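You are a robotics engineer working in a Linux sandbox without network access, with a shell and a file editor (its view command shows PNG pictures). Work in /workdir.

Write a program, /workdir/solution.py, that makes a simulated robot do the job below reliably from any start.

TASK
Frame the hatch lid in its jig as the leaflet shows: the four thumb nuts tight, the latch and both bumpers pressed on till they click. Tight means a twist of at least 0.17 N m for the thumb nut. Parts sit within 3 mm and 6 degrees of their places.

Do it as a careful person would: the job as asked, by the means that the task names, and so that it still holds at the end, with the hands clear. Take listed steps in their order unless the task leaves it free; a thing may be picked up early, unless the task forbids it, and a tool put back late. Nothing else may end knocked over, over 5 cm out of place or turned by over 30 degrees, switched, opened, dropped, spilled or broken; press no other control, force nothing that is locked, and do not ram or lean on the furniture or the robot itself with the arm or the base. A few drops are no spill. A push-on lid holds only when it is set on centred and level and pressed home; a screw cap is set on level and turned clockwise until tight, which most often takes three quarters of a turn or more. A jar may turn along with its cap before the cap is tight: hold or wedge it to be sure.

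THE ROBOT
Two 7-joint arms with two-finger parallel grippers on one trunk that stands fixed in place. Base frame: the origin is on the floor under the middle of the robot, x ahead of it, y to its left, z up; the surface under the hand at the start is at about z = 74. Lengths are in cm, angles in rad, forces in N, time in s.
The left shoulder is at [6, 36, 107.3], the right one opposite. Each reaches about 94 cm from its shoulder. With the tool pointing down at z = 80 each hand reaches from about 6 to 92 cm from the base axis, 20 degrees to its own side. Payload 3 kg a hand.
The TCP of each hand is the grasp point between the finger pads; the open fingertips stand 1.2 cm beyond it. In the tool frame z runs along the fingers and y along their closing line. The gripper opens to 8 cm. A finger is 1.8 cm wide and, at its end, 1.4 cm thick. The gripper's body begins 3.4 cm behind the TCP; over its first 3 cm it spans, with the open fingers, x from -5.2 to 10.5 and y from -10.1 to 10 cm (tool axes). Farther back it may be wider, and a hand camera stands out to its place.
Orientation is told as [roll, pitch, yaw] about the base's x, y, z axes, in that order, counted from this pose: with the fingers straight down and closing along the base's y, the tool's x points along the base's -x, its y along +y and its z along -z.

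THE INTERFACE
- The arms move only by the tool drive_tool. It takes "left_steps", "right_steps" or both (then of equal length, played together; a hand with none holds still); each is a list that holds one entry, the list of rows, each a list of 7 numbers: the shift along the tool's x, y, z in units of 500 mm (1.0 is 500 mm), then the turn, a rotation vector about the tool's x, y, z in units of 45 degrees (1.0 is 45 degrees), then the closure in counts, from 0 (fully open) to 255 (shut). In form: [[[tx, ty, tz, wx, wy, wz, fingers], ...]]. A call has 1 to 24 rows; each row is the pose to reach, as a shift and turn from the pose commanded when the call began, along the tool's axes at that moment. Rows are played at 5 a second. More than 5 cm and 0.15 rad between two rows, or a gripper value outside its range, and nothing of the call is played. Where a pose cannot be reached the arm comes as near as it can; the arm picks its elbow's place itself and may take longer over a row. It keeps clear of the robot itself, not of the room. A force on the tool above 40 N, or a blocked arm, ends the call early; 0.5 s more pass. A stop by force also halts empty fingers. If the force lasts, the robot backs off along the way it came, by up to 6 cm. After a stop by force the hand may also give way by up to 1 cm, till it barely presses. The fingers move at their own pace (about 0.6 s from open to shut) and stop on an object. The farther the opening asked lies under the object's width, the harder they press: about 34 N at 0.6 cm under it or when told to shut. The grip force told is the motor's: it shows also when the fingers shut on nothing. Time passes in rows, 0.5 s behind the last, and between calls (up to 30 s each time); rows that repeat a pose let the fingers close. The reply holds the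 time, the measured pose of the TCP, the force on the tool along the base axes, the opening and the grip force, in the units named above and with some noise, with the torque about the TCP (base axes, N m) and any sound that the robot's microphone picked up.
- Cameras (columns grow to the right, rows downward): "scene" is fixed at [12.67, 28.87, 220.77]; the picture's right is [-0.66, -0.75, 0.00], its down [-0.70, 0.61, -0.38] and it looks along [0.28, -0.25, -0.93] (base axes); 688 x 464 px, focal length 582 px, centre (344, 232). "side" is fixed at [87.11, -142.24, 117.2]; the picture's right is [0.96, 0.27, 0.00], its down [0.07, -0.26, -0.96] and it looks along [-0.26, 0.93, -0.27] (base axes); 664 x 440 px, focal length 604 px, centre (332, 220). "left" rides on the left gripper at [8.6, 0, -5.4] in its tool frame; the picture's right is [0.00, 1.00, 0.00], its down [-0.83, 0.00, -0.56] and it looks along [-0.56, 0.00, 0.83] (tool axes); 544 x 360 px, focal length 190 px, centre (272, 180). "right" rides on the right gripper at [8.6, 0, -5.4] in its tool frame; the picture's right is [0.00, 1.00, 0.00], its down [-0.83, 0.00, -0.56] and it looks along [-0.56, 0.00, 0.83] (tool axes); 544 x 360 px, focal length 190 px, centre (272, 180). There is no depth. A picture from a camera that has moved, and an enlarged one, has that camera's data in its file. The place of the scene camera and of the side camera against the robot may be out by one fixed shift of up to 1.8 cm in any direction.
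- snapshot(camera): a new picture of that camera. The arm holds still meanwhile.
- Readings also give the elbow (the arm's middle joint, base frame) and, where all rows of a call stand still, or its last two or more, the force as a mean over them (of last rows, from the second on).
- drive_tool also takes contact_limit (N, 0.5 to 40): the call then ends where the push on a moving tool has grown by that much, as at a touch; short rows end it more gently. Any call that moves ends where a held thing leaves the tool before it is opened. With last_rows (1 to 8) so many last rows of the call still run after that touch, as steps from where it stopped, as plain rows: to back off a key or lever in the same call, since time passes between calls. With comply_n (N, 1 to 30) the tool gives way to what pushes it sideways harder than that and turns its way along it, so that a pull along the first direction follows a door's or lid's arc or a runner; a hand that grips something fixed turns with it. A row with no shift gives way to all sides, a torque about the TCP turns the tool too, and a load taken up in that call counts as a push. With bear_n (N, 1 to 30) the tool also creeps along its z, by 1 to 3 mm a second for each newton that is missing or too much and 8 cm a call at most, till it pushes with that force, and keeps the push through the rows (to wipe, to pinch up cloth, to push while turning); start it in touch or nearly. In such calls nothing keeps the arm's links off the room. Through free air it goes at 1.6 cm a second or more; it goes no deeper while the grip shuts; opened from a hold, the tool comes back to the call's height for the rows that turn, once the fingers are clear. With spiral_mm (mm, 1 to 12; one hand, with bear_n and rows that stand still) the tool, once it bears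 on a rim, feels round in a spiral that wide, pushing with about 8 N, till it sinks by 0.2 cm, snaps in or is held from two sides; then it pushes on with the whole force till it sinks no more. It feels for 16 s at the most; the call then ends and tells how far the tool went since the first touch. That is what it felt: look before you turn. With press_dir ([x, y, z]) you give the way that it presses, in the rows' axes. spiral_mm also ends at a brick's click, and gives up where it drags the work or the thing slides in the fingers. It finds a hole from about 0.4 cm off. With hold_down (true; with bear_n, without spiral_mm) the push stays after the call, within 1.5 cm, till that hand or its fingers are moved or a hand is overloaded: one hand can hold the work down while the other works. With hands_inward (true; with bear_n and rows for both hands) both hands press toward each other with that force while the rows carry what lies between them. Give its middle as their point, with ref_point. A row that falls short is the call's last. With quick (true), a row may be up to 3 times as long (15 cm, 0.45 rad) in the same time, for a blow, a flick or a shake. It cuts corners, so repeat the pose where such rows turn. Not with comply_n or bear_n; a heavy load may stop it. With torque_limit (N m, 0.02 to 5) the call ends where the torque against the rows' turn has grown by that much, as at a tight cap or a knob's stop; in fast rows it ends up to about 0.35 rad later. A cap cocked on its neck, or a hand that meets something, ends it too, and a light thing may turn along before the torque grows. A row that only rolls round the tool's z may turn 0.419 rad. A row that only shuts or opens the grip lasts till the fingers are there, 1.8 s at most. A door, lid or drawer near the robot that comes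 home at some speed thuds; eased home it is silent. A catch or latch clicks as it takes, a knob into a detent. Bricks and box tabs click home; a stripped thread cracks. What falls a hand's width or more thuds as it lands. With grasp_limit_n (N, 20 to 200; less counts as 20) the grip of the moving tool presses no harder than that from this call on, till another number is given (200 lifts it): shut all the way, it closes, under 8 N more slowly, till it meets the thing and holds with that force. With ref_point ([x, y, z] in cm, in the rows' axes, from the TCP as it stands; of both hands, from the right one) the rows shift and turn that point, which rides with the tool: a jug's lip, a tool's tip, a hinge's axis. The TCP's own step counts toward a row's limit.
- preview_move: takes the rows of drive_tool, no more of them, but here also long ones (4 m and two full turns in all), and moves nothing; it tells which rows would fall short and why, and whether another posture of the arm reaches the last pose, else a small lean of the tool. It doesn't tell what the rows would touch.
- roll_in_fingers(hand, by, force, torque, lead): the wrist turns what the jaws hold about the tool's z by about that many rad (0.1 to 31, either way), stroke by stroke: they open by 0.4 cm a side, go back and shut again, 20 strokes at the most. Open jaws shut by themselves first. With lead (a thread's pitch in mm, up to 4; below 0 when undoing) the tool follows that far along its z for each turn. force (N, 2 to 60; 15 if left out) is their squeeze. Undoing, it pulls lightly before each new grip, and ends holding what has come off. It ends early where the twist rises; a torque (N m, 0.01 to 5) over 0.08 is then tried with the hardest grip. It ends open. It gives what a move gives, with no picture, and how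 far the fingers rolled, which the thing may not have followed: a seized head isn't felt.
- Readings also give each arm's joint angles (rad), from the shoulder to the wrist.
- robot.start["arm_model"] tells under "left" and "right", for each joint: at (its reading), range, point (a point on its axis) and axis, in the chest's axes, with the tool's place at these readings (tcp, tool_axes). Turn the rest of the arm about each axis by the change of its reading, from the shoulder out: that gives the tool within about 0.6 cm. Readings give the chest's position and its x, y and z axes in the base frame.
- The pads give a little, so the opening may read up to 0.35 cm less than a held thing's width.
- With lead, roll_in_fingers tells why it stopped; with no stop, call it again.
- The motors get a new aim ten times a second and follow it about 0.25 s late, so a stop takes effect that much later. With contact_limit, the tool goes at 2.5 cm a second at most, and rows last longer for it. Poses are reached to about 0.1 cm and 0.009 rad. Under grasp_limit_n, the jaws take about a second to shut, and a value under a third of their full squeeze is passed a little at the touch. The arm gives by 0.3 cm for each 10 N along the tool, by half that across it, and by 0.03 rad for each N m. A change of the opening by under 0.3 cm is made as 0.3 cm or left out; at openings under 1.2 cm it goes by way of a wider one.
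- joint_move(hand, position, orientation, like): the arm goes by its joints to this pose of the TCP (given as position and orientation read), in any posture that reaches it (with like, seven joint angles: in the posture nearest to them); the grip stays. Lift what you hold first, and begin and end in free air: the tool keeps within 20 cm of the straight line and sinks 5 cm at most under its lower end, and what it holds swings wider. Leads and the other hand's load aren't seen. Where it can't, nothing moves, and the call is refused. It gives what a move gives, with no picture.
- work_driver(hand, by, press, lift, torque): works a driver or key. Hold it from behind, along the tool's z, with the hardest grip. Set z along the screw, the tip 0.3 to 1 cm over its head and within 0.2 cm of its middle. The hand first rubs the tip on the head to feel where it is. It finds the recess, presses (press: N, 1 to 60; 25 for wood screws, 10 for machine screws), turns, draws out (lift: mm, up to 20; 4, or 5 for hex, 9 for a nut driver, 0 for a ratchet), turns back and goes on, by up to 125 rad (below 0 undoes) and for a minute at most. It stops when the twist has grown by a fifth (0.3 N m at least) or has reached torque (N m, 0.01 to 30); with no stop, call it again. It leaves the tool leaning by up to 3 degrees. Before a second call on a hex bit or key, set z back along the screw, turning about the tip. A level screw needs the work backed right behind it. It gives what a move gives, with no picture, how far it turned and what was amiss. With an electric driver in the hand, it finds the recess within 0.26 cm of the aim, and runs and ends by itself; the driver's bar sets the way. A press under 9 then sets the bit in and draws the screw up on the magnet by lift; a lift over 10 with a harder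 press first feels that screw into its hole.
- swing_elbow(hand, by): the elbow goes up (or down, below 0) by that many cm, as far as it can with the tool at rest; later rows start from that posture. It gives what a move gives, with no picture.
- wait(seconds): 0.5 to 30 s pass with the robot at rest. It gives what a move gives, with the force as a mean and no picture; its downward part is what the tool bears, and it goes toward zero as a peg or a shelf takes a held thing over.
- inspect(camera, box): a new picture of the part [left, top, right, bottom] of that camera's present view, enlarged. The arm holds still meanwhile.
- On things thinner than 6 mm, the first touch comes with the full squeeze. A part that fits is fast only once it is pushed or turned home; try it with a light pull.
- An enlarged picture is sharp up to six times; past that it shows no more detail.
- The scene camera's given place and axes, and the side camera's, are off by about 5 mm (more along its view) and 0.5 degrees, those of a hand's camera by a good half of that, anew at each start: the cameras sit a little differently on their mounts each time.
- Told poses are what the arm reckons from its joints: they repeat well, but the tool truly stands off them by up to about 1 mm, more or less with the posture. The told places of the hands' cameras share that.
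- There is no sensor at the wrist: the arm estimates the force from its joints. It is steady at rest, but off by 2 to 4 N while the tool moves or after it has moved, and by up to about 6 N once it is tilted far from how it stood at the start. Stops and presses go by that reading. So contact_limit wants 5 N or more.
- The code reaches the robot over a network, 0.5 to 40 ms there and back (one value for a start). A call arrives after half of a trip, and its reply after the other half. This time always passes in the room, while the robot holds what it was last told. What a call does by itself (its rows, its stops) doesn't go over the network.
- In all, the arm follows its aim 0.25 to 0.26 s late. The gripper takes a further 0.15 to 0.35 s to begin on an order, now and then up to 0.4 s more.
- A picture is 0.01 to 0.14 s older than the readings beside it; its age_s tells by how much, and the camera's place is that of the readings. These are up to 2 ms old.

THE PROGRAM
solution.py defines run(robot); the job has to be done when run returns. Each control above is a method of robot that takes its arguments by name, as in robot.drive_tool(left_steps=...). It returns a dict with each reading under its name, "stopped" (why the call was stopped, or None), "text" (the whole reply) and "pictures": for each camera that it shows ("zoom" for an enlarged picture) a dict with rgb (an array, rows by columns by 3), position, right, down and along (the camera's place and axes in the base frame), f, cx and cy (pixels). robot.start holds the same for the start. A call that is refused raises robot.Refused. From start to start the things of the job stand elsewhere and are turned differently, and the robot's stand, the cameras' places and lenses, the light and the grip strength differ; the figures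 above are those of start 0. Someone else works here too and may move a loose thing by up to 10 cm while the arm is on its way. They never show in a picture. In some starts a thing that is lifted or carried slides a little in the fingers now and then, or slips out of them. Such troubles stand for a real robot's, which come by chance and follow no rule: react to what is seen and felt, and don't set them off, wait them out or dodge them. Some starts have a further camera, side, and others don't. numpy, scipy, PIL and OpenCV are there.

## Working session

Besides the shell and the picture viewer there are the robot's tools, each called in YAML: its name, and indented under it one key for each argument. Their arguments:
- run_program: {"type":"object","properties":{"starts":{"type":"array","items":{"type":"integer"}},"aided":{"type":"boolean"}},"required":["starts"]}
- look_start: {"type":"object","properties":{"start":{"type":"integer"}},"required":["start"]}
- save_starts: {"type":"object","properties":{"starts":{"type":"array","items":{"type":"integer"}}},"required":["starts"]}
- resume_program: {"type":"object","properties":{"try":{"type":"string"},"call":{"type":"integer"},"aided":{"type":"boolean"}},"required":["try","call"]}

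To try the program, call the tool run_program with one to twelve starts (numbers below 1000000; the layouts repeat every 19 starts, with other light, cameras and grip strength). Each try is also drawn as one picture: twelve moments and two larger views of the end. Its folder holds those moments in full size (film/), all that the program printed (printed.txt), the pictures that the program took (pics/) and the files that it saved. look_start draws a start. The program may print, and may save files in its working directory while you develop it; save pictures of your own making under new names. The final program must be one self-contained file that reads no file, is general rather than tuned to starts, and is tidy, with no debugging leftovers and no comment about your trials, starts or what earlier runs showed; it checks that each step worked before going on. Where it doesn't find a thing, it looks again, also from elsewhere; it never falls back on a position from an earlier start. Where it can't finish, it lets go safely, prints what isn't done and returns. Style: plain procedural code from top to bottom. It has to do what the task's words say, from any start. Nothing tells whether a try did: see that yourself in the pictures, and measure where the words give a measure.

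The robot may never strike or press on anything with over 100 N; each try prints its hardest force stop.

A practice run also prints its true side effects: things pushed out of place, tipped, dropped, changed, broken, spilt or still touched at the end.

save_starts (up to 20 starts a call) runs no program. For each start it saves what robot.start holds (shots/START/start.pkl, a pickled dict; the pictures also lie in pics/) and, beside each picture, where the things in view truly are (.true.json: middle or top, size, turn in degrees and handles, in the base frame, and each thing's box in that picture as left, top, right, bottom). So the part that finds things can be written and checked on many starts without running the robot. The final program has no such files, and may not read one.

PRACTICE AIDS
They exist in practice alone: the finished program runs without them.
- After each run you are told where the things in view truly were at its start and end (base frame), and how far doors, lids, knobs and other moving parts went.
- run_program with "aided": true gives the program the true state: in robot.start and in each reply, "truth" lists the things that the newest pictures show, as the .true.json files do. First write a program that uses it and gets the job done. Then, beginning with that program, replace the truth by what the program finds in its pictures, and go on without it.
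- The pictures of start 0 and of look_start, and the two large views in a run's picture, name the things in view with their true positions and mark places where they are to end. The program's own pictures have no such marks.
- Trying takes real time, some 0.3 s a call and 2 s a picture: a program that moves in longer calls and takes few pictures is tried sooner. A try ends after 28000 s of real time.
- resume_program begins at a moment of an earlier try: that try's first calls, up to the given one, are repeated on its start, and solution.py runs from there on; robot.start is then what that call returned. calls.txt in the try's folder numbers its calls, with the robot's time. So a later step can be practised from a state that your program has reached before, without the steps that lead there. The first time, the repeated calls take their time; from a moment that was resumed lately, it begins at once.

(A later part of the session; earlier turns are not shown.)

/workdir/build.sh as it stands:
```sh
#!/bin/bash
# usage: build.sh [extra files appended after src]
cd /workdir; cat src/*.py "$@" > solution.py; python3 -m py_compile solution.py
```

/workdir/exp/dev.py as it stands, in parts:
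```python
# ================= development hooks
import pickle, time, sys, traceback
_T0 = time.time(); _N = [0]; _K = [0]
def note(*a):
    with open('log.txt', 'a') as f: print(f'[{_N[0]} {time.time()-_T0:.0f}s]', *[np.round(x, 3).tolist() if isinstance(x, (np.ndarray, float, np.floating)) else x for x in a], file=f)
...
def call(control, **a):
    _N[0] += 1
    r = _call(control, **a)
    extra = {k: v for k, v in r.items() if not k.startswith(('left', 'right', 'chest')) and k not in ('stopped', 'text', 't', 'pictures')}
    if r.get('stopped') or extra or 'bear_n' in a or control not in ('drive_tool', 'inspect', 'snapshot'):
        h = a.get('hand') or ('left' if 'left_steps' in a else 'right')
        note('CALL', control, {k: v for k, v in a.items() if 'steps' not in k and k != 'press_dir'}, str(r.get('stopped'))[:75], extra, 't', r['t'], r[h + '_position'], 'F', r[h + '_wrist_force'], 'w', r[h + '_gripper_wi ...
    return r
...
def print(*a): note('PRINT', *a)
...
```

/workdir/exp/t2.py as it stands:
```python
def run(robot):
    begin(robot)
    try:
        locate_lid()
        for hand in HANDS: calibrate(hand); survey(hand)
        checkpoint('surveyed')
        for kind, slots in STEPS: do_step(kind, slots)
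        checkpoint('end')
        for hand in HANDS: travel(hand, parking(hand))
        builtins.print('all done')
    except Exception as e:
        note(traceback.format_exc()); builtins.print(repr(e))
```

run_program:
  starts: [20,21,22,23,25,26]

```text
start 20: the program crashed; ended at 5 s after 3 calls; force stops 0; side effects: none; picture: runs/014_start20/film.png
truly, at the start (base frame, cm): drilled corner bracket middle [61.5, 47.1, 74.6], turned 122.0 degrees; drilled corner bracket middle [57.7, 29.0, 74.6], turned -85.0 degrees; drilled corner bracket middle [85.9, 39.3, 74.6], turned -43.0 degrees; drilled corner bracket middle [75.9, 17.2, 74.6], turned -5.0 degrees; long frame tube middle [72.6, -21.7, 74.6], turned -169.0 degrees; short frame tube middle [42.8, 28.0, 74.6], turned -166.0 degrees; cross rib middle [61.1, -23.3, 74.6], turned 80.0 degrees; corner gusset middle [73.9, 56.9, 74.6], turned -88.0 degrees; long frame tube middle [76.9, 3.7, 74.6], turned 71.0 degrees; short frame tube middle [42.8, 50.7, 74.6], turned -178.0 degrees; cross rib middle [82.6, -32.3, 74.6], turned -124.0 degrees; corner gusset middle [74.9, 29.8, 74.6], turned 161.0 degrees; lid hinge middle [43.4, 7.4, 75.3], turned -98.0 degrees; slam latch middle [42.8, -38.6, 75.4], turned 9.0 degrees; thumb nut middle [37.4, 3.2, 74.9], turned 11.0 degrees; thumb nut middle [55.4, -26.8, 74.9], turned 59.0 degrees
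truly, at the end (base frame, cm): drilled corner bracket middle [61.5, 47.1, 74.6], turned 122.0 degrees; drilled corner bracket middle [57.7, 29.0, 74.6], turned -85.0 degrees; drilled corner bracket middle [85.9, 39.3, 74.6], turned -43.0 degrees; drilled corner bracket middle [75.9, 17.2, 74.6], turned -5.0 degrees; long frame tube middle [72.6, -21.7, 74.6], turned -169.0 degrees; short frame tube middle [42.8, 28.0, 74.6], turned -166.0 degrees; cross rib middle [61.1, -23.3, 74.6], turned 80.0 degrees; corner gusset middle [73.9, 56.9, 74.6], turned -88.0 degrees; long frame tube middle [76.9, 3.7, 74.6], turned 71.0 degrees; short frame tube middle [42.8, 50.7, 74.6], turned -178.0 degrees; cross rib middle [82.6, -32.3, 74.6], turned -124.0 degrees; corner gusset middle [74.9, 29.8, 74.6], turned 161.0 degrees; lid hinge middle [43.4, 7.4, 75.3], turned -98.0 degrees; slam latch middle [42.8, -38.6, 75.4], turned 9.0 degrees; thumb nut middle [37.4, 3.2, 74.9], turned 11.0 degrees; thumb nut middle [55.4, -26.8, 74.9], turned 59.0 degrees
Traceback (most recent call last):
  File "solution.py", line 1376, in run
    locate_lid()
    ~~~~~~~~~~^^
  File "solution.py", line 875, in locate_lid
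    views = look_down(hand, x, y, 40, 0.2, area)
  File "solution.py", line 868, in look_down
    return views_of(hand, grid(*area, state["table"], 5), 2.6)
  File "solution.py", line 598, in views_of
    views.append(take(hand, [*corner, *(corner + box)]))
                 ~~~~^^^^^^^^^^^^^^^^^^^^^^^^^^^^^^^^^^
  File "solution.py", line 578, in take
    picture = call("inspect", camera=hand, box=[float(edge) for edge in box])["pictures"]["zoom"]
              ~~~~^^^^^^^^^^^^^^^^^^^^^^^^^^^^^^^^^^^^^^^^^^^^^^^^^^^^^^^^^^^
  File "solution.py", line 1331, in call
    note('CALL', control, {k: v for k, v in a.items() if 'steps' not in k and k != 'press_dir'}, str(r.get('stopped'))[:75], extra, 't', r['t'], r[h + '_position'], 'F', r[h + '_wrist_force'], 'w', r[h + '_gripper_width'])
                                                                                                                                         ~^^^^^
KeyError: 't'

During handling of the above exception, another exception occurred:

Traceback (most recent call last):
  File "solution.py", line 1384, in run
    note(traceback.format_exc()); builtins.print(repr(e))
    ~~~~^^^^^^^^^^^^^^^^^^^^^^^^
  File "solution.py", line 1322, in note
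    with open('log.txt', 'a') as f: print(f'[{_N[0]} {time.time()-_T0:.0f}s]', *[np.round(x, 3).tolist() if isinstance(x, (np.ndarray, float, np.floating)) else x for x in a], file=f)
                                    ~~~~~^^^^^^^^^^^^^^^^^^^^^^^^^^^^^^^^^^^^^^^^^^^^^^^^^^^^^^^^^^^^^^^^^^^^^^^^^^^^^^^^^^^^^^^^^^^^^^^^^^^^^^^^^^^^^^^^^^^^^^^^^^^^^^^^^^^^^^^^^^^^^^
TypeError: print() got an unexpected keyword argument 'file'

start 21: the program crashed; ended at 4 s after 3 calls; force stops 0; side effects: none; picture: runs/014_start21/film.png
truly, at the start (base frame, cm): drilled corner bracket middle [58.3, 45.4, 74.6], turned 83.0 degrees; drilled corner bracket middle [72.7, 25.7, 74.6], turned 91.0 degrees; drilled corner bracket middle [67.8, 35.3, 74.6], turned -163.0 degrees; drilled corner bracket middle [76.9, 51.4, 74.6], turned 159.0 degrees; long frame tube middle [75.7, -19.2, 74.6], turned 0.0 degrees; short frame tube middle [57.1, 27.9, 74.6], turned -178.0 degrees; cross rib middle [89.4, -18.9, 74.6], turned -81.0 degrees; corner gusset middle [56.9, 35.1, 74.6], turned 147.0 degrees; long frame tube middle [64.0, -27.3, 74.6], turned -178.0 degrees; short frame tube middle [56.8, 21.4, 74.6], turned -120.0 degrees; cross rib middle [70.0, -33.0, 74.6], turned 15.0 degrees; corner gusset middle [82.9, 36.0, 74.6], turned 148.0 degrees; lid hinge middle [48.4, 1.0, 75.3], turned 88.0 degrees; slam latch middle [62.2, -15.8, 75.4], turned 19.0 degrees; thumb nut middle [90.7, -32.4, 74.9], turned 142.0 degrees; thumb nut middle [57.4, 2.8, 74.9], turned -172.0 degrees
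truly, at the end (base frame, cm): drilled corner bracket middle [58.3, 45.4, 74.6], turned 83.0 degrees; drilled corner bracket middle [72.7, 25.7, 74.6], turned 91.0 degrees; drilled corner bracket middle [67.8, 35.3, 74.6], turned -163.0 degrees; drilled corner bracket middle [76.9, 51.4, 74.6], turned 159.0 degrees; long frame tube middle [75.7, -19.2, 74.6], turned 0.0 degrees; short frame tube middle [57.1, 27.9, 74.6], turned -178.0 degrees; cross rib middle [89.4, -18.9, 74.6], turned -81.0 degrees; corner gusset middle [56.9, 35.1, 74.6], turned 147.0 degrees; long frame tube middle [64.0, -27.3, 74.6], turned -178.0 degrees; short frame tube middle [56.8, 21.4, 74.6], turned -120.0 degrees; cross rib middle [70.0, -33.0, 74.6], turned 15.0 degrees; corner gusset middle [82.9, 36.0, 74.6], turned 148.0 degrees; lid hinge middle [48.4, 1.0, 75.3], turned 88.0 degrees; slam latch middle [62.2, -15.8, 75.4], turned 19.0 degrees; thumb nut middle [90.7, -32.4, 74.9], turned 142.0 degrees; thumb nut middle [57.4, 2.8, 74.9], turned -172.0 degrees
Traceback (most recent call last):
  File "solution.py", line 1376, in run
    locate_lid()
    ~~~~~~~~~~^^
  File "solution.py", line 875, in locate_lid
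    views = look_down(hand, x, y, 40, 0.2, area)
  File "solution.py", line 868, in look_down
    return views_of(hand, grid(*area, state["table"], 5), 2.6)
  File "solution.py", line 598, in views_of
    views.append(take(hand, [*corner, *(corner + box)]))
                 ~~~~^^^^^^^^^^^^^^^^^^^^^^^^^^^^^^^^^^
  File "solution.py", line 578, in take
    picture = call("inspect", camera=hand, box=[float(edge) for edge in box])["pictures"]["zoom"]
              ~~~~^^^^^^^^^^^^^^^^^^^^^^^^^^^^^^^^^^^^^^^^^^^^^^^^^^^^^^^^^^^
  File "solution.py", line 1331, in call
    note('CALL', control, {k: v for k, v in a.items() if 'steps' not in k and k != 'press_dir'}, str(r.get('stopped'))[:75], extra, 't', r['t'], r[h + '_position'], 'F', r[h + '_wrist_force'], 'w', r[h + '_gripper_width'])
                                                                                                                                         ~^^^^^
KeyError: 't'

During handling of the above exception, another exception occurred:

Traceback (most recent call last):
  File "solution.py", line 1384, in run
    note(traceback.format_exc()); builtins.print(repr(e))
    ~~~~^^^^^^^^^^^^^^^^^^^^^^^^
  File "solution.py", line 1322, in note
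    with open('log.txt', 'a') as f: print(f'[{_N[0]} {time.time()-_T0:.0f}s]', *[np.round(x, 3).tolist() if isinstance(x, (np.ndarray, float, np.floating)) else x for x in a], file=f)
                                    ~~~~~^^^^^^^^^^^^^^^^^^^^^^^^^^^^^^^^^^^^^^^^^^^^^^^^^^^^^^^^^^^^^^^^^^^^^^^^^^^^^^^^^^^^^^^^^^^^^^^^^^^^^^^^^^^^^^^^^^^^^^^^^^^^^^^^^^^^^^^^^^^^^^
TypeError: print() got an unexpected keyword argument 'file'

start 22: the program crashed; ended at 4 s after 3 calls; force stops 0; side effects: none; picture: runs/014_start22/film.png
truly, at the start (base frame, cm): drilled corner bracket middle [50.7, 30.8, 74.6], turned -78.0 degrees; drilled corner bracket middle [82.1, 33.9, 74.6], turned -133.0 degrees; drilled corner bracket middle [60.2, 40.8, 74.6], turned 88.0 degrees; drilled corner bracket middle [68.3, 47.4, 74.6], turned -3.0 degrees; long frame tube middle [64.4, -11.6, 74.6], turned 20.0 degrees; short frame tube middle [60.8, 28.4, 74.6], turned -35.0 degrees; cross rib middle [60.1, -34.1, 74.6], turned 20.0 degrees; corner gusset middle [71.0, 36.0, 74.6], turned 4.0 degrees; long frame tube middle [82.4, 10.3, 74.6], turned 111.0 degrees; short frame tube middle [84.4, 23.3, 74.6], turned 118.0 degrees; cross rib middle [79.5, -33.3, 74.6], turned 154.0 degrees; corner gusset middle [76.6, 59.6, 74.6], turned -156.0 degrees; lid hinge middle [48.6, 11.5, 75.3], turned -79.0 degrees; slam latch middle [64.9, -24.5, 75.4], turned -47.0 degrees; thumb nut middle [69.5, -45.1, 74.9], turned 95.0 degrees; thumb nut middle [49.7, -23.4, 74.9], turned -131.0 degrees
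truly, at the end (base frame, cm): drilled corner bracket middle [50.7, 30.8, 74.6], turned -78.0 degrees; drilled corner bracket middle [82.1, 33.9, 74.6], turned -133.0 degrees; drilled corner bracket middle [60.2, 40.8, 74.6], turned 88.0 degrees; drilled corner bracket middle [68.3, 47.4, 74.6], turned -3.0 degrees; long frame tube middle [64.4, -11.6, 74.6], turned 20.0 degrees; short frame tube middle [60.8, 28.4, 74.6], turned -35.0 degrees; cross rib middle [60.1, -34.1, 74.6], turned 20.0 degrees; corner gusset middle [71.0, 36.0, 74.6], turned 4.0 degrees; long frame tube middle [82.4, 10.3, 74.6], turned 111.0 degrees; short frame tube middle [84.4, 23.3, 74.6], turned 118.0 degrees; cross rib middle [79.5, -33.3, 74.6], turned 154.0 degrees; corner gusset middle [76.6, 59.6, 74.6], turned -156.0 degrees; lid hinge middle [48.6, 11.5, 75.3], turned -79.0 degrees; slam latch middle [64.9, -24.5, 75.4], turned -47.0 degrees; thumb nut middle [69.5, -45.1, 74.9], turned 95.0 degrees; thumb nut middle [49.7, -23.4, 74.9], turned -131.0 degrees
Traceback (most recent call last):
  File "solution.py", line 1376, in run
    locate_lid()
    ~~~~~~~~~~^^
  File "solution.py", line 875, in locate_lid
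    views = look_down(hand, x, y, 40, 0.2, area)
  File "solution.py", line 868, in look_down
    return views_of(hand, grid(*area, state["table"], 5), 2.6)
  File "solution.py", line 598, in views_of
    views.append(take(hand, [*corner, *(corner + box)]))
                 ~~~~^^^^^^^^^^^^^^^^^^^^^^^^^^^^^^^^^^
  File "solution.py", line 578, in take
    picture = call("inspect", camera=hand, box=[float(edge) for edge in box])["pictures"]["zoom"]
              ~~~~^^^^^^^^^^^^^^^^^^^^^^^^^^^^^^^^^^^^^^^^^^^^^^^^^^^^^^^^^^^
  File "solution.py", line 1331, in call
    note('CALL', control, {k: v for k, v in a.items() if 'steps' not in k and k != 'press_dir'}, str(r.get('stopped'))[:75], extra, 't', r['t'], r[h + '_position'], 'F', r[h + '_wrist_force'], 'w', r[h + '_gripper_width'])
                                                                                                                                         ~^^^^^
KeyError: 't'

During handling of the above exception, another exception occurred:

Traceback (most recent call last):
  File "solution.py", line 1384, in run
    note(traceback.format_exc()); builtins.print(repr(e))
    ~~~~^^^^^^^^^^^^^^^^^^^^^^^^
  File "solution.py", line 1322, in note
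    with open('log.txt', 'a') as f: print(f'[{_N[0]} {time.time()-_T0:.0f}s]', *[np.round(x, 3).tolist() if isinstance(x, (np.ndarray, float, np.floating)) else x for x in a], file=f)
                                    ~~~~~^^^^^^^^^^^^^^^^^^^^^^^^^^^^^^^^^^^^^^^^^^^^^^^^^^^^^^^^^^^^^^^^^^^^^^^^^^^^^^^^^^^^^^^^^^^^^^^^^^^^^^^^^^^^^^^^^^^^^^^^^^^^^^^^^^^^^^^^^^^^^^
TypeError: print() got an unexpected keyword argument 'file'

start 23: the program crashed; ended at 4 s after 3 calls; force stops 0; side effects: none; picture: runs/014_start23/film.png
truly, at the start (base frame, cm): drilled corner bracket middle [71.4, 30.7, 74.6], turned 134.0 degrees; drilled corner bracket middle [60.4, 24.2, 74.6], turned -178.0 degrees; drilled corner bracket middle [77.1, 42.1, 74.6], turned -156.0 degrees; drilled corner bracket middle [47.8, 23.0, 74.6], turned -155.0 degrees; long frame tube middle [77.3, 3.2, 74.6], turned 99.0 degrees; short frame tube middle [60.7, 31.9, 74.6], turned 25.0 degrees; cross rib middle [49.9, -24.6, 74.6], turned -51.0 degrees; corner gusset middle [59.3, 40.2, 74.6], turned -81.0 degrees; long frame tube middle [69.3, -22.5, 74.6], turned 19.0 degrees; short frame tube middle [50.8, 50.5, 74.6], turned 39.0 degrees; cross rib middle [87.4, -25.6, 74.6], turned 158.0 degrees; corner gusset middle [45.0, 35.1, 74.6], turned 20.0 degrees; lid hinge middle [45.4, -0.6, 75.3], turned -89.0 degrees; slam latch middle [78.6, -51.8, 75.4], turned 64.0 degrees; thumb nut middle [53.3, -37.5, 74.9], turned -168.0 degrees; thumb nut middle [61.8, -30.5, 74.9], turned -98.0 degrees
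truly, at the end (base frame, cm): drilled corner bracket middle [71.4, 30.7, 74.6], turned 134.0 degrees; drilled corner bracket middle [60.4, 24.2, 74.6], turned -178.0 degrees; drilled corner bracket middle [77.1, 42.1, 74.6], turned -156.0 degrees; drilled corner bracket middle [47.8, 23.0, 74.6], turned -155.0 degrees; long frame tube middle [77.3, 3.2, 74.6], turned 99.0 degrees; short frame tube middle [60.7, 31.9, 74.6], turned 25.0 degrees; cross rib middle [49.9, -24.6, 74.6], turned -51.0 degrees; corner gusset middle [59.3, 40.2, 74.6], turned -81.0 degrees; long frame tube middle [69.3, -22.5, 74.6], turned 19.0 degrees; short frame tube middle [50.8, 50.5, 74.6], turned 39.0 degrees; cross rib middle [87.4, -25.6, 74.6], turned 158.0 degrees; corner gusset middle [45.0, 35.1, 74.6], turned 20.0 degrees; lid hinge middle [45.4, -0.6, 75.3], turned -89.0 degrees; slam latch middle [78.6, -51.8, 75.4], turned 64.0 degrees; thumb nut middle [53.3, -37.5, 74.9], turned -168.0 degrees; thumb nut middle [61.8, -30.5, 74.9], turned -98.0 degrees
Traceback (most recent call last):
  File "solution.py", line 1376, in run
    locate_lid()
    ~~~~~~~~~~^^
  File "solution.py", line 875, in locate_lid
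    views = look_down(hand, x, y, 40, 0.2, area)
  File "solution.py", line 868, in look_down
    return views_of(hand, grid(*area, state["table"], 5), 2.6)
  File "solution.py", line 598, in views_of
    views.append(take(hand, [*corner, *(corner + box)]))
                 ~~~~^^^^^^^^^^^^^^^^^^^^^^^^^^^^^^^^^^
  File "solution.py", line 578, in take
    picture = call("inspect", camera=hand, box=[float(edge) for edge in box])["pictures"]["zoom"]
              ~~~~^^^^^^^^^^^^^^^^^^^^^^^^^^^^^^^^^^^^^^^^^^^^^^^^^^^^^^^^^^^
  File "solution.py", line 1331, in call
    note('CALL', control, {k: v for k, v in a.items() if 'steps' not in k and k != 'press_dir'}, str(r.get('stopped'))[:75], extra, 't', r['t'], r[h + '_position'], 'F', r[h + '_wrist_force'], 'w', r[h + '_gripper_width'])
                                                                                                                                         ~^^^^^
KeyError: 't'

During handling of the above exception, another exception occurred:

Traceback (most recent call last):
  File "solution.py", line 1384, in run
    note(traceback.format_exc()); builtins.print(repr(e))
    ~~~~^^^^^^^^^^^^^^^^^^^^^^^^
  File "solution.py", line 1322, in note
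    with open('log.txt', 'a') as f: print(f'[{_N[0]} {time.time()-_T0:.0f}s]', *[np.round(x, 3).tolist() if isinstance(x, (np.ndarray, float, np.floating)) else x for x in a], file=f)
                                    ~~~~~^^^^^^^^^^^^^^^^^^^^^^^^^^^^^^^^^^^^^^^^^^^^^^^^^^^^^^^^^^^^^^^^^^^^^^^^^^^^^^^^^^^^^^^^^^^^^^^^^^^^^^^^^^^^^^^^^^^^^^^^^^^^^^^^^^^^^^^^^^^^^^
TypeError: print() got an unexpected keyword argument 'file'

start 25: the program crashed; ended at 5 s after 3 calls; force stops 0; side effects: none; picture: runs/014_start25/film.png
truly, at the start (base frame, cm): drilled corner bracket middle [53.3, 30.1, 74.6], turned 3.0 degrees; drilled corner bracket middle [37.0, 39.0, 74.6], turned -7.0 degrees; drilled corner bracket middle [75.1, 38.2, 74.6], turned 66.0 degrees; drilled corner bracket middle [63.3, 34.4, 74.6], turned -30.0 degrees; long frame tube middle [64.7, 2.0, 74.6], turned 81.0 degrees; short frame tube middle [32.6, 29.3, 74.6], turned 162.0 degrees; cross rib middle [38.3, -42.3, 74.6], turned 36.0 degrees; corner gusset middle [39.1, 57.5, 74.6], turned 101.0 degrees; long frame tube middle [63.9, -18.2, 74.6], turned 144.0 degrees; short frame tube middle [31.0, 16.9, 74.6], turned -130.0 degrees; cross rib middle [55.1, -29.9, 74.6], turned -3.0 degrees; corner gusset middle [54.2, 46.4, 74.6], turned 153.0 degrees; lid hinge middle [32.9, -8.5, 75.3], turned 103.0 degrees; slam latch middle [50.9, -35.8, 75.4], turned -110.0 degrees; thumb nut middle [36.5, -32.6, 74.9], turned 12.0 degrees; thumb nut middle [47.5, -13.6, 74.9], turned -4.0 degrees
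truly, at the end (base frame, cm): drilled corner bracket middle [53.3, 30.1, 74.6], turned 3.0 degrees; drilled corner bracket middle [37.0, 39.0, 74.6], turned -7.0 degrees; drilled corner bracket middle [75.1, 38.2, 74.6], turned 66.0 degrees; drilled corner bracket middle [63.3, 34.4, 74.6], turned -30.0 degrees; long frame tube middle [64.7, 2.0, 74.6], turned 81.0 degrees; short frame tube middle [32.6, 29.3, 74.6], turned 162.0 degrees; cross rib middle [38.3, -42.3, 74.6], turned 36.0 degrees; corner gusset middle [39.1, 57.5, 74.6], turned 101.0 degrees; long frame tube middle [63.9, -18.2, 74.6], turned 144.0 degrees; short frame tube middle [31.0, 16.9, 74.6], turned -130.0 degrees; cross rib middle [55.1, -29.9, 74.6], turned -3.0 degrees; corner gusset middle [54.2, 46.4, 74.6], turned 153.0 degrees; lid hinge middle [32.9, -8.5, 75.3], turned 103.0 degrees; slam latch middle [50.9, -35.8, 75.4], turned -110.0 degrees; thumb nut middle [36.5, -32.6, 74.9], turned 12.0 degrees; thumb nut middle [47.5, -13.6, 74.9], turned -4.0 degrees
Traceback (most recent call last):
  File "solution.py", line 1376, in run
    locate_lid()
    ~~~~~~~~~~^^
  File "solution.py", line 875, in locate_lid
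    views = look_down(hand, x, y, 40, 0.2, area)
  File "solution.py", line 868, in look_down
    return views_of(hand, grid(*area, state["table"], 5), 2.6)
  File "solution.py", line 598, in views_of
    views.append(take(hand, [*corner, *(corner + box)]))
                 ~~~~^^^^^^^^^^^^^^^^^^^^^^^^^^^^^^^^^^
  File "solution.py", line 578, in take
    picture = call("inspect", camera=hand, box=[float(edge) for edge in box])["pictures"]["zoom"]
              ~~~~^^^^^^^^^^^^^^^^^^^^^^^^^^^^^^^^^^^^^^^^^^^^^^^^^^^^^^^^^^^
  File "solution.py", line 1331, in call
    note('CALL', control, {k: v for k, v in a.items() if 'steps' not in k and k != 'press_dir'}, str(r.get('stopped'))[:75], extra, 't', r['t'], r[h + '_position'], 'F', r[h + '_wrist_force'], 'w', r[h + '_gripper_width'])
                                                                                                                                         ~^^^^^
KeyError: 't'

During handling of the above exception, another exception occurred:

Traceback (most recent call last):
  File "solution.py", line 1384, in run
    note(traceback.format_exc()); builtins.print(repr(e))
    ~~~~^^^^^^^^^^^^^^^^^^^^^^^^
  File "solution.py", line 1322, in note
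    with open('log.txt', 'a') as f: print(f'[{_N[0]} {time.time()-_T0:.0f}s]', *[np.round(x, 3).tolist() if isinstance(x, (np.ndarray, float, np.floating)) else x for x in a], file=f)
                                    ~~~~~^^^^^^^^^^^^^^^^^^^^^^^^^^^^^^^^^^^^^^^^^^^^^^^^^^^^^^^^^^^^^^^^^^^^^^^^^^^^^^^^^^^^^^^^^^^^^^^^^^^^^^^^^^^^^^^^^^^^^^^^^^^^^^^^^^^^^^^^^^^^^^
TypeError: print() got an unexpected keyword argument 'file'

start 26: the program crashed; ended at 3 s after 3 calls; force stops 0; side effects: none; picture: runs/014_start26/film.png
truly, at the start (base frame, cm): drilled corner bracket middle [74.2, 26.6, 74.6], turned 41.0 degrees; drilled corner bracket middle [65.6, 54.0, 74.6], turned -60.0 degrees; drilled corner bracket middle [83.8, 21.0, 74.6], turned -13.0 degrees; drilled corner bracket middle [80.9, 43.5, 74.6], turned -57.0 degrees; long frame tube middle [72.7, -21.9, 74.6], turned -5.0 degrees; short frame tube middle [83.8, 8.0, 74.6], turned 79.0 degrees; cross rib middle [87.0, -39.9, 74.6], turned 61.0 degrees; corner gusset middle [60.6, 33.7, 74.6], turned 147.0 degrees; long frame tube middle [74.9, -27.9, 74.6], turned -173.0 degrees; short frame tube middle [49.4, 24.8, 74.6], turned 2.0 degrees; cross rib middle [58.7, -40.0, 74.6], turned -79.0 degrees; corner gusset middle [49.7, 39.5, 74.6], turned -77.0 degrees; lid hinge middle [47.7, 4.4, 75.3], turned 90.0 degrees; slam latch middle [77.9, -35.5, 75.4], turned 169.0 degrees; thumb nut middle [65.0, -33.7, 74.9], turned -92.0 degrees; thumb nut middle [46.9, -34.1, 74.9], turned -102.0 degrees
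truly, at the end (base frame, cm): drilled corner bracket middle [74.2, 26.6, 74.6], turned 41.0 degrees; drilled corner bracket middle [65.6, 54.0, 74.6], turned -60.0 degrees; drilled corner bracket middle [83.8, 21.0, 74.6], turned -13.0 degrees; drilled corner bracket middle [80.9, 43.5, 74.6], turned -57.0 degrees; long frame tube middle [72.7, -21.9, 74.6], turned -5.0 degrees; short frame tube middle [83.8, 8.0, 74.6], turned 79.0 degrees; cross rib middle [87.0, -39.9, 74.6], turned 61.0 degrees; corner gusset middle [60.6, 33.7, 74.6], turned 147.0 degrees; long frame tube middle [74.9, -27.9, 74.6], turned -173.0 degrees; short frame tube middle [49.4, 24.8, 74.6], turned 2.0 degrees; cross rib middle [58.7, -40.0, 74.6], turned -79.0 degrees; corner gusset middle [49.7, 39.5, 74.6], turned -77.0 degrees; lid hinge middle [47.7, 4.4, 75.3], turned 90.0 degrees; slam latch middle [77.9, -35.5, 75.4], turned 169.0 degrees; thumb nut middle [65.0, -33.7, 74.9], turned -92.0 degrees; thumb nut middle [46.9, -34.1, 74.9], turned -102.0 degrees
Traceback (most recent call last):
  File "solution.py", line 1376, in run
    locate_lid()
    ~~~~~~~~~~^^
  File "solution.py", line 875, in locate_lid
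    views = look_down(hand, x, y, 40, 0.2, area)
  File "solution.py", line 868, in look_down
    return views_of(hand, grid(*area, state["table"], 5), 2.6)
  File "solution.py", line 598, in views_of
    views.append(take(hand, [*corner, *(corner + box)]))
                 ~~~~^^^^^^^^^^^^^^^^^^^^^^^^^^^^^^^^^^
  File "solution.py", line 578, in take
    picture = call("inspect", camera=hand, box=[float(edge) for edge in box])["pictures"]["zoom"]
              ~~~~^^^^^^^^^^^^^^^^^^^^^^^^^^^^^^^^^^^^^^^^^^^^^^^^^^^^^^^^^^^
  File "solution.py", line 1331, in call
    note('CALL', control, {k: v for k, v in a.items() if 'steps' not in k and k != 'press_dir'}, str(r.get('stopped'))[:75], extra, 't', r['t'], r[h + '_position'], 'F', r[h + '_wrist_force'], 'w', r[h + '_gripper_width'])
                                                                                                                                         ~^^^^^
KeyError: 't'

During handling of the above exception, another exception occurred:

Traceback (most recent call last):
  File "solution.py", line 1384, in run
    note(traceback.format_exc()); builtins.print(repr(e))
    ~~~~^^^^^^^^^^^^^^^^^^^^^^^^
  File "solution.py", line 1322, in note
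    with open('log.txt', 'a') as f: print(f'[{_N[0]} {time.time()-_T0:.0f}s]', *[np.round(x, 3).tolist() if isinstance(x, (np.ndarray, float, np.floating)) else x for x in a], file=f)
                                    ~~~~~^^^^^^^^^^^^^^^^^^^^^^^^^^^^^^^^^^^^^^^^^^^^^^^^^^^^^^^^^^^^^^^^^^^^^^^^^^^^^^^^^^^^^^^^^^^^^^^^^^^^^^^^^^^^^^^^^^^^^^^^^^^^^^^^^^^^^^^^^^^^^^
TypeError: print() got an unexpected keyword argument 'file'
```

```bash
cd /workdir && python3 - <<'EOF'
s=open('exp/dev.py').read()
s=s.replace("import pickle, time, sys, traceback","import pickle, time, sys, traceback, builtins")
s=s.replace("as f: print(f'[","as f: builtins.print(f'[")
s=s.replace("""    if r.get('stopped') or extra or 'bear_n' in a or control not in ('drive_tool', 'inspect', 'snapshot'):
""","""    if control in ('inspect', 'snapshot'):
        if set(extra) - {'age_s'}: note('EXTRA', extra)
    elif r.get('stopped') or extra or 'bear_n' in a or control != 'drive_tool':
""")
s=s.replace("str(r.get('stopped'))[:75]","str(r.get('stopped'))[:110]")
open('exp/dev.py','w').write(s)
EOF
sed -n 1,22p exp/dev.py; cat runs/014_start20/calls.txt | cut -c1-200; grep -n "extra\|keys" runs/013_start16/log.txt | head -3 | cut -c1-200;  ./build.sh exp/dev.py exp/t2.py; python3 -c "
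import pickle; S=pickle.load(open('shots/0/start.pkl','rb')); print(list(S))"
```

```text
# ================= development hooks
import pickle, time, sys, traceback, builtins
_T0 = time.time(); _N = [0]; _K = [0]
def note(*a):
    with open('log.txt', 'a') as f: builtins.print(f'[{_N[0]} {time.time()-_T0:.0f}s]', *[np.round(x, 3).tolist() if isinstance(x, (np.ndarray, float, np.floating)) else x for x in a], file=f)
def p6(P): return np.r_[P[:3, 3], Rotation.from_matrix(P[:3, :3]).as_euler('xyz')]
_call = call
def call(control, **a):
    _N[0] += 1
    r = _call(control, **a)
    extra = {k: v for k, v in r.items() if not k.startswith(('left', 'right', 'chest')) and k not in ('stopped', 'text', 't', 'pictures')}
    if control in ('inspect', 'snapshot'):
        if set(extra) - {'age_s'}: note('EXTRA', extra)
    elif r.get('stopped') or extra or 'bear_n' in a or control != 'drive_tool':
        h = a.get('hand') or ('left' if 'left_steps' in a else 'right')
        note('CALL', control, {k: v for k, v in a.items() if 'steps' not in k and k != 'press_dir'}, str(r.get('stopped'))[:110], extra, 't', r['t'], r[h + '_position'], 'F', r[h + '_wrist_force'], 'w', r[h + '_gripper_width'])
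    return r
def overlay(view, shape, pose, things=()):
    im = view['rgb'].copy(); e = find_edges(view, shape, pose, 0.15, things)
    if e:
1 2.5 s drive_tool
2 4.7 s drive_tool
3 4.7 s inspect
['stopped', 'text', 't', 'left_position', 'left_orientation', 'left_wrist_force', 'left_ft_torque', 'left_gripper_width', 'left_finger_force', 'left_joint angles', 'left_elbow', 'right_position', 'right_orientation', 'right_wrist_force', 'right_ft_torque', 'right_gripper_width', 'right_finger_force', 'right_joint angles', 'right_elbow', 'chest position', 'chest axes', 'pictures', 'arm_model']
```

run_program:
  starts: [20,21,22,23]

```text
start 20: the program ran to its end; ended at 1215 s after 714 calls; force stops 0; side effects: none; picture: runs/015_start20/film.png
truly, at the start (base frame, cm): drilled corner bracket middle [61.5, 47.1, 74.6], turned 122.0 degrees; drilled corner bracket middle [57.7, 29.0, 74.6], turned -85.0 degrees; drilled corner bracket middle [85.9, 39.3, 74.6], turned -43.0 degrees; drilled corner bracket middle [75.9, 17.2, 74.6], turned -5.0 degrees; long frame tube middle [72.6, -21.7, 74.6], turned -169.0 degrees; short frame tube middle [42.8, 28.0, 74.6], turned -166.0 degrees; cross rib middle [61.1, -23.3, 74.6], turned 80.0 degrees; corner gusset middle [73.9, 56.9, 74.6], turned -88.0 degrees; long frame tube middle [76.9, 3.7, 74.6], turned 71.0 degrees; short frame tube middle [42.8, 50.7, 74.6], turned -178.0 degrees; cross rib middle [82.6, -32.3, 74.6], turned -124.0 degrees; corner gusset middle [74.9, 29.8, 74.6], turned 161.0 degrees; lid hinge middle [43.4, 7.4, 75.3], turned -98.0 degrees; slam latch middle [42.8, -38.6, 75.4], turned 9.0 degrees; thumb nut middle [37.4, 3.2, 74.9], turned 11.0 degrees; thumb nut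 middle [55.4, -26.8, 74.9], turned 59.0 degrees
truly, at the end (base frame, cm): drilled corner bracket middle [67.4, -5.6, 75.5], turned 90.0 degrees; drilled corner bracket middle [54.4, 15.6, 75.5], turned -90.0 degrees; drilled corner bracket middle [54.4, -5.5, 75.5], turned 0.0 degrees; drilled corner bracket middle [67.4, 15.5, 75.5], turned 180.0 degrees; long frame tube middle [69.8, 5.0, 75.5], turned -90.0 degrees; short frame tube middle [60.9, 17.9, 75.5], turned 180.0 degrees; cross rib middle [60.9, 0.5, 75.5], turned 180.0 degrees; corner gusset middle [54.5, 15.4, 76.8], turned -90.0 degrees; long frame tube middle [52.0, 5.0, 75.5], turned 90.0 degrees; short frame tube middle [60.9, -7.9, 75.5], turned 180.0 degrees; cross rib middle [60.9, 9.5, 75.5], turned -180.0 degrees; corner gusset middle [54.5, -5.4, 76.8], turned 0.0 degrees; lid hinge middle [70.1, 5.0, 77.5], turned -90.0 degrees; slam latch middle [42.8, -38.6, 75.4], turned 9.0 degrees; thumb nut middle [69.9, 17.9, 77.3], turned -95.0 degrees; thumb nut middle [69.8, -7.9, 77.3], turned -165.0 degrees
Trouble('no way was found to carry a nut')

start 21: the program ran to its end; ended at 320 s after 316 calls; force stops 0; side effects: none; picture: runs/015_start21/film.png
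truly, at the start (base frame, cm): drilled corner bracket middle [58.3, 45.4, 74.6], turned 83.0 degrees; drilled corner bracket middle [72.7, 25.7, 74.6], turned 91.0 degrees; drilled corner bracket middle [67.8, 35.3, 74.6], turned -163.0 degrees; drilled corner bracket middle [76.9, 51.4, 74.6], turned 159.0 degrees; long frame tube middle [75.7, -19.2, 74.6], turned 0.0 degrees; short frame tube middle [57.1, 27.9, 74.6], turned -178.0 degrees; cross rib middle [89.4, -18.9, 74.6], turned -81.0 degrees; corner gusset middle [56.9, 35.1, 74.6], turned 147.0 degrees; long frame tube middle [64.0, -27.3, 74.6], turned -178.0 degrees; short frame tube middle [56.8, 21.4, 74.6], turned -120.0 degrees; cross rib middle [70.0, -33.0, 74.6], turned 15.0 degrees; corner gusset middle [82.9, 36.0, 74.6], turned 148.0 degrees; lid hinge middle [48.4, 1.0, 75.3], turned 88.0 degrees; slam latch middle [62.2, -15.8, 75.4], turned 19.0 degrees; thumb nut middle [90.7, -32.4, 74.9], turned 142.0 degrees; thumb nut middle [57.4, 2.8, 74.9], turned -172.0 degrees
truly, at the end (base frame, cm): drilled corner bracket middle [77.6, 15.5, 75.5], turned 180.0 degrees; drilled corner bracket middle [64.5, -5.6, 75.5], turned 0.0 degrees; drilled corner bracket middle [64.5, 15.5, 75.5], turned -90.0 degrees; drilled corner bracket middle [77.6, -5.6, 75.5], turned 91.0 degrees; long frame tube middle [62.2, 4.9, 75.5], turned 90.0 degrees; short frame tube middle [71.1, 17.8, 75.5], turned 180.0 degrees; cross rib middle [89.4, -18.9, 74.6], turned -81.0 degrees; corner gusset middle [56.9, 35.1, 74.6], turned 147.0 degrees; long frame tube middle [80.0, 4.9, 75.5], turned -90.0 degrees; short frame tube middle [71.1, -8.0, 75.5], turned 180.0 degrees; cross rib middle [71.1, 0.4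, 75.5], turned 0.0 degrees; corner gusset middle [82.9, 36.0, 74.6], turned 148.0 degrees; lid hinge middle [48.4, 1.0, 75.3], turned 88.0 degrees; slam latch middle [62.2, -15.8, 75.4], turned 19.0 degrees; thumb nut middle [90.7, -32.4, 74.9], turned 142.0 degrees; thumb nut middle [57.4, 2.8, 74.9], turned -172.0 degrees
Trouble('no way was found to carry a rib')

start 22: the program ran to its end; ended at 1382 s after 878 calls; force stops 3, the hardest at 43 N; side effects: none; picture: runs/015_start22/film.png
truly, at the start (base frame, cm): drilled corner bracket middle [50.7, 30.8, 74.6], turned -78.0 degrees; drilled corner bracket middle [82.1, 33.9, 74.6], turned -133.0 degrees; drilled corner bracket middle [60.2, 40.8, 74.6], turned 88.0 degrees; drilled corner bracket middle [68.3, 47.4, 74.6], turned -3.0 degrees; long frame tube middle [64.4, -11.6, 74.6], turned 20.0 degrees; short frame tube middle [60.8, 28.4, 74.6], turned -35.0 degrees; cross rib middle [60.1, -34.1, 74.6], turned 20.0 degrees; corner gusset middle [71.0, 36.0, 74.6], turned 4.0 degrees; long frame tube middle [82.4, 10.3, 74.6], turned 111.0 degrees; short frame tube middle [84.4, 23.3, 74.6], turned 118.0 degrees; cross rib middle [79.5, -33.3, 74.6], turned 154.0 degrees; corner gusset middle [76.6, 59.6, 74.6], turned -156.0 degrees; lid hinge middle [48.6, 11.5, 75.3], turned -79.0 degrees; slam latch middle [64.9, -24.5, 75.4], turned -47.0 degrees; thumb nut middle [69.5, -45.1, 74.9], turned 95.0 degrees; thumb nut middle [49.7, -23.4, 74.9], turned -131.0 degrees
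truly, at the end (base frame, cm): drilled corner bracket middle [72.5, 20.5, 75.5], turned 180.0 degrees; drilled corner bracket middle [59.5, -0.5, 75.5], turned 0.0 degrees; drilled corner bracket middle [72.6, -0.6, 75.5], turned 90.0 degrees; drilled corner bracket middle [59.6, 20.5, 75.5], turned -90.0 degrees; long frame tube middle [75.0, 9.9, 75.5], turned 90.0 degrees; short frame tube middle [66.1, 22.8, 75.5], turned 0.0 degrees; cross rib middle [66.1, 14.5, 75.5], turned 0.0 degrees; corner gusset middle [59.7, 20.4, 76.8], turned -90.0 degrees; long frame tube middle [57.1, 9.9, 75.5], turned 90.0 degrees; short frame tube middle [66.1, -2.9, 75.5], turned -180.0 degrees; cross rib middle [66.0, 5.4, 75.5], turned 0.0 degrees; corner gusset middle [59.7, -0.4, 76.8], turned 0.0 degrees; lid hinge middle [75.2, 10.0, 77.5], turned -90.0 degrees; slam latch middle [64.9, -24.5, 75.4], turned -47.0 degrees; thumb nut middle [70.9, 0.2, 75.9], turned -50.0 degrees; thumb nut middle [74.9, -2.9, 77.3], turned 1.0 degrees
Trouble('no way was found to carry a nut')

start 23: the program ran to its end; ended at 805 s after 702 calls; force stops 0; side effects: none; picture: runs/015_start23/film.png
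truly, at the start (base frame, cm): drilled corner bracket middle [71.4, 30.7, 74.6], turned 134.0 degrees; drilled corner bracket middle [60.4, 24.2, 74.6], turned -178.0 degrees; drilled corner bracket middle [77.1, 42.1, 74.6], turned -156.0 degrees; drilled corner bracket middle [47.8, 23.0, 74.6], turned -155.0 degrees; long frame tube middle [77.3, 3.2, 74.6], turned 99.0 degrees; short frame tube middle [60.7, 31.9, 74.6], turned 25.0 degrees; cross rib middle [49.9, -24.6, 74.6], turned -51.0 degrees; corner gusset middle [59.3, 40.2, 74.6], turned -81.0 degrees; long frame tube middle [69.3, -22.5, 74.6], turned 19.0 degrees; short frame tube middle [50.8, 50.5, 74.6], turned 39.0 degrees; cross rib middle [87.4, -25.6, 74.6], turned 158.0 degrees; corner gusset middle [45.0, 35.1, 74.6], turned 20.0 degrees; lid hinge middle [45.4, -0.6, 75.3], turned -89.0 degrees; slam latch middle [78.6, -51.8, 75.4], turned 64.0 degrees; thumb nut middle [53.3, -37.5, 74.9], turned -168.0 degrees; thumb nut middle [61.8, -30.5, 74.9], turned -98.0 degrees
truly, at the end (base frame, cm): drilled corner bracket middle [67.5, -10.6, 75.5], turned 90.0 degrees; drilled corner bracket middle [67.5, 10.5, 75.5], turned 180.0 degrees; drilled corner bracket middle [54.4, -10.6, 75.5], turned 0.0 degrees; drilled corner bracket middle [54.4, 10.5, 75.5], turned -90.0 degrees; long frame tube middle [52.1, -0.1, 75.5], turned 90.0 degrees; short frame tube middle [61.0, 12.8, 75.5], turned 180.0 degrees; cross rib middle [61.0, -4.5, 75.5], turned 180.0 degrees; corner gusset middle [59.3, 40.2, 74.6], turned -81.0 degrees; long frame tube middle [69.9, -0.1, 75.5], turned 90.0 degrees; short frame tube middle [61.0, -13.0, 75.5], turned 0.0 degrees; cross rib middle [61.1, 4.4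, 76.7], turned -180.0 degrees; corner gusset middle [45.0, 35.1, 74.6], turned 20.0 degrees; lid hinge middle [45.4, -0.6, 75.3], turned -89.0 degrees; slam latch middle [78.6, -51.8, 75.4], turned 64.0 degrees; thumb nut middle [53.3, -37.5, 74.9], turned -168.0 degrees; thumb nut middle [61.8, -30.5, 74.9], turned -98.0 degrees
Trouble('the rib step took too many tries')
```

```bash
cd /workdir; cat > lg.sh <<'EOF'
#!/bin/bash
# usage: lg.sh run  -> the notable lines of a log
grep -v "EXTRA\|checkpoint" runs/$1/log.txt | grep "PLAN\|PRINT\|CALL\|Trouble" | sed 's/stopped: stopped in row/row/; s/the force on the tool changed by as much as was asked.*line/CONTACT/; s/drive_tool //' | cut -c1-${2:-200}
EOF
chmod +x lg.sh; grep -m1 EXTRA runs/015_start20/log.txt | cut -c1-200; ./lg.sh 015_start20
```

```text
[3 3s] EXTRA {'2.52 times; it has an f, cx and cy of its own': ''}
[85 103s] PLAN bracket left [55.2, 31.1, -1.5] grip [2.2, 0.0, 1.5, 3.14, 0.0, 3.14] to [52.1, 18.0, -1.6] True
[105 117s] PLAN bracket left [73.3, 15.0, -0.1] grip [2.2, 0.0, 1.5, 3.14, 0.0, 3.14] to [69.9, 18.0, -3.1] True
[123 133s] PLAN bracket left [64.8, 46.3, 2.1] grip [0.0, 2.2, 1.5, 3.14, 0.0, -1.57] to [69.9, -7.8, 1.6] True
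[140 147s] PLAN bracket left [82.6, 39.1, -0.7] grip [2.2, 0.0, 1.5, 3.14, 0.0, 3.14] to [52.1, -7.8, 0.0] True
[157 163s] PLAN short tube left [42.9, 28.0, 0.2] grip [0.0, 0.0, 1.5, 3.14, 0.0, -0.0] to [61.0, 18.0, 0.0] True
[177 179s] PLAN short tube left [42.9, 50.7, -3.1] grip [0.0, 0.0, 1.5, 3.14, 0.0, -0.0] to [61.0, -7.8, -3.1] True
[199 197s] PLAN long tube right [72.7, -21.6, 0.2] grip [0.0, 0.0, 1.5, 3.14, 0.0, 3.14] to [69.9, 5.1, 1.6] True
[227 217s] PLAN long tube right [77.0, 3.6, 1.2] grip [-4.12, 0.12, 1.76, -3.01, 0.14, -3.14] to [60.3, 5.1, 1.6] False
[238 227s] CALL {'contact_limit': 7} stopped in row 6 (right hand): CONTACT, as far along as the tool got"} t 251.5 [60.27, 1.08, 76.67] F [0.8, 1.9, 1.1] w 1.22
[240 228s] PLAN long tube left [60.4, 5.1, 1.6] grip [0.0, 0.0, 1.5, 3.14, 0.0, -0.0] to [52.1, 5.1, 1.6] True
[265 245s] PLAN rib right [61.3, -23.2, 1.4] grip [0.0, 0.0, 1.5, 3.14, 0.0, 3.14] to [61.0, 0.6, -3.1] True
[298 266s] PLAN rib right [82.7, -32.3, 1.0] grip [0.0, 0.0, 1.5, 3.14, 0.0, 3.14] to [61.0, 9.6, 0.0] True
[325 285s] PLAN hinge left [43.1, 7.4, -0.1] grip [1.05, 0.0, 2.2, 3.14, 0.0, 1.57] to [69.9, 5.1, 0.0] True
[349 304s] PLAN gusset left [71.3, 59.2, -1.5] grip [2.93, 2.93, 1.65, 3.14, 0.0, 2.36] to [52.1, 18.0, -1.6] True
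[379 324s] PLAN gusset left [78.1, 31.3, 2.8] grip [2.93, 2.93, 1.65, 3.14, 0.0, -0.79] to [52.1, -7.8, 0.0] True
[407 344s] PLAN nut right [59.8, -36.5, -0.0] grip [0.0, 0.0, 1.85, 3.14, 0.0, 1.96] to [52.1, -7.8, 2.0] True
[421 364s] CALL {'contact_limit': 9} stopped in row 6 (right hand): CONTACT, as far along as the tool got"} t 418.1 [52.15, -7.91, 78.63] F [1.0, 1.4, 1.2] w 2.32
[468 662s] CALL roll_in_fingers {'hand': 'right', 'by': 14.0, 'lead': 1.0, 'force': 30, 'torque': 0.35} the twist at the wrist rose to the torque asked for {'fingers rolled': 7.208, 'strokes': 5} t 53
[472 664s] PLAN nut right [55.5, -26.8, 0.0] grip [0.0, 0.0, 1.85, 3.14, 0.0, 2.75] to [69.9, -7.8, 2.7] True
[484 680s] CALL {'contact_limit': 9} stopped in row 6 (right hand): CONTACT, as far along as the tool got"} t 551.3 [69.81, -7.86, 79.09] F [-0.6, 2.0, -1.2] w 2.32
[485 711s] CALL {'bear_n': 10, 'spiral_mm': 2} stopped in row 3 (right hand): it sank and bears again, or is held from two sides; the commanded pose is now t {'the right tool went since the first touc
[525 978s] CALL roll_in_fingers {'hand': 'right', 'by': 14.0, 'lead': 1.0, 'force': 30, 'torque': 0.35} None {'fingers rolled': 11.397, 'strokes': 6} t 676.6 [69.78, -8.04, 78.23] F [1.7, 1.5, 0.8] w 
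[526 1010s] CALL roll_in_fingers {'hand': 'right', 'by': 14.0, 'lead': 1.0, 'force': 30, 'torque': 0.35} the twist at the wrist rose to the torque asked for {'fingers rolled': 0.017, 'strokes': 2} t 6
[530 1012s] PLAN nut left [44.1, -19.8, 0.0] grip [0.0, 0.0, 1.85, 3.14, 0.0, 2.75] to [52.1, 18.0, -0.4] True
[544 1029s] CALL {'contact_limit': 9} stopped in row 6 (left hand): CONTACT, as far along as the tool got"} t 710.4 [52.11, 17.76, 78.63] F [0.1, 0.3, 1.1] w 2.32
[591 1226s] CALL roll_in_fingers {'hand': 'left', 'by': 14.0, 'lead': 1.0, 'force': 30, 'torque': 0.35} the twist at the wrist rose to the torque asked for {'fingers rolled': 6.301, 'strokes': 4} t 81
[597 1229s] PLAN nut left [37.4, 3.1, -0.0] grip [0.0, 0.0, 1.85, 3.14, 0.0, 1.96] to [69.9, 18.0, -1.2] True
[612 1245s] CALL {'contact_limit': 9} stopped in row 6 (left hand): CONTACT, as far along as the tool got"} t 829.2 [69.86, 17.77, 79.01] F [0.4, 1.2, 1.7] w 2.32
[659 1480s] CALL roll_in_fingers {'hand': 'left', 'by': 14.0, 'lead': 1.0, 'force': 30, 'torque': 0.35} None {'fingers rolled': 10.507, 'strokes': 7} t 953.1 [69.76, 17.77, 78.57] F [1.2, 2.2, 1.4] w 
[660 1631s] CALL roll_in_fingers {'hand': 'left', 'by': 14.0, 'lead': 1.0, 'force': 30, 'torque': 0.35} None {'fingers rolled': 6.615, 'strokes': 8} t 1023.1 [69.84, 17.86, 78.79] F [-0.7, 2.8, 0.8] w
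[661 1757s] CALL roll_in_fingers {'hand': 'left', 'by': 14.0, 'lead': 1.0, 'force': 30, 'torque': 0.35} None {'fingers rolled': 10.647, 'strokes': 7} t 1085.4 [69.84, 17.8, 78.99] F [-1.3, 1.0, 1.2] w
[662 1882s] CALL roll_in_fingers {'hand': 'left', 'by': 14.0, 'lead': 1.0, 'force': 30, 'torque': 0.35} None {'fingers rolled': 7.976, 'strokes': 8} t 1148.0 [69.78, 17.98, 79.25] F [-1.3, 1.5, 1.6] w
[663 1883s] PRINT a nut did not come tight
[706 1954s] PLAN nut right [71.3, -10.1, -0.0] grip [0.14, -0.34, 2.12, 3.14, 0.42, -1.18] to [61.0, 5.1, -2.0] False
[708 1958s] PRINT the nut is not where it was
    raise Trouble(f"no way was found to carry a {kind}")
<run_path>.Trouble: no way was found to carry a nut
```

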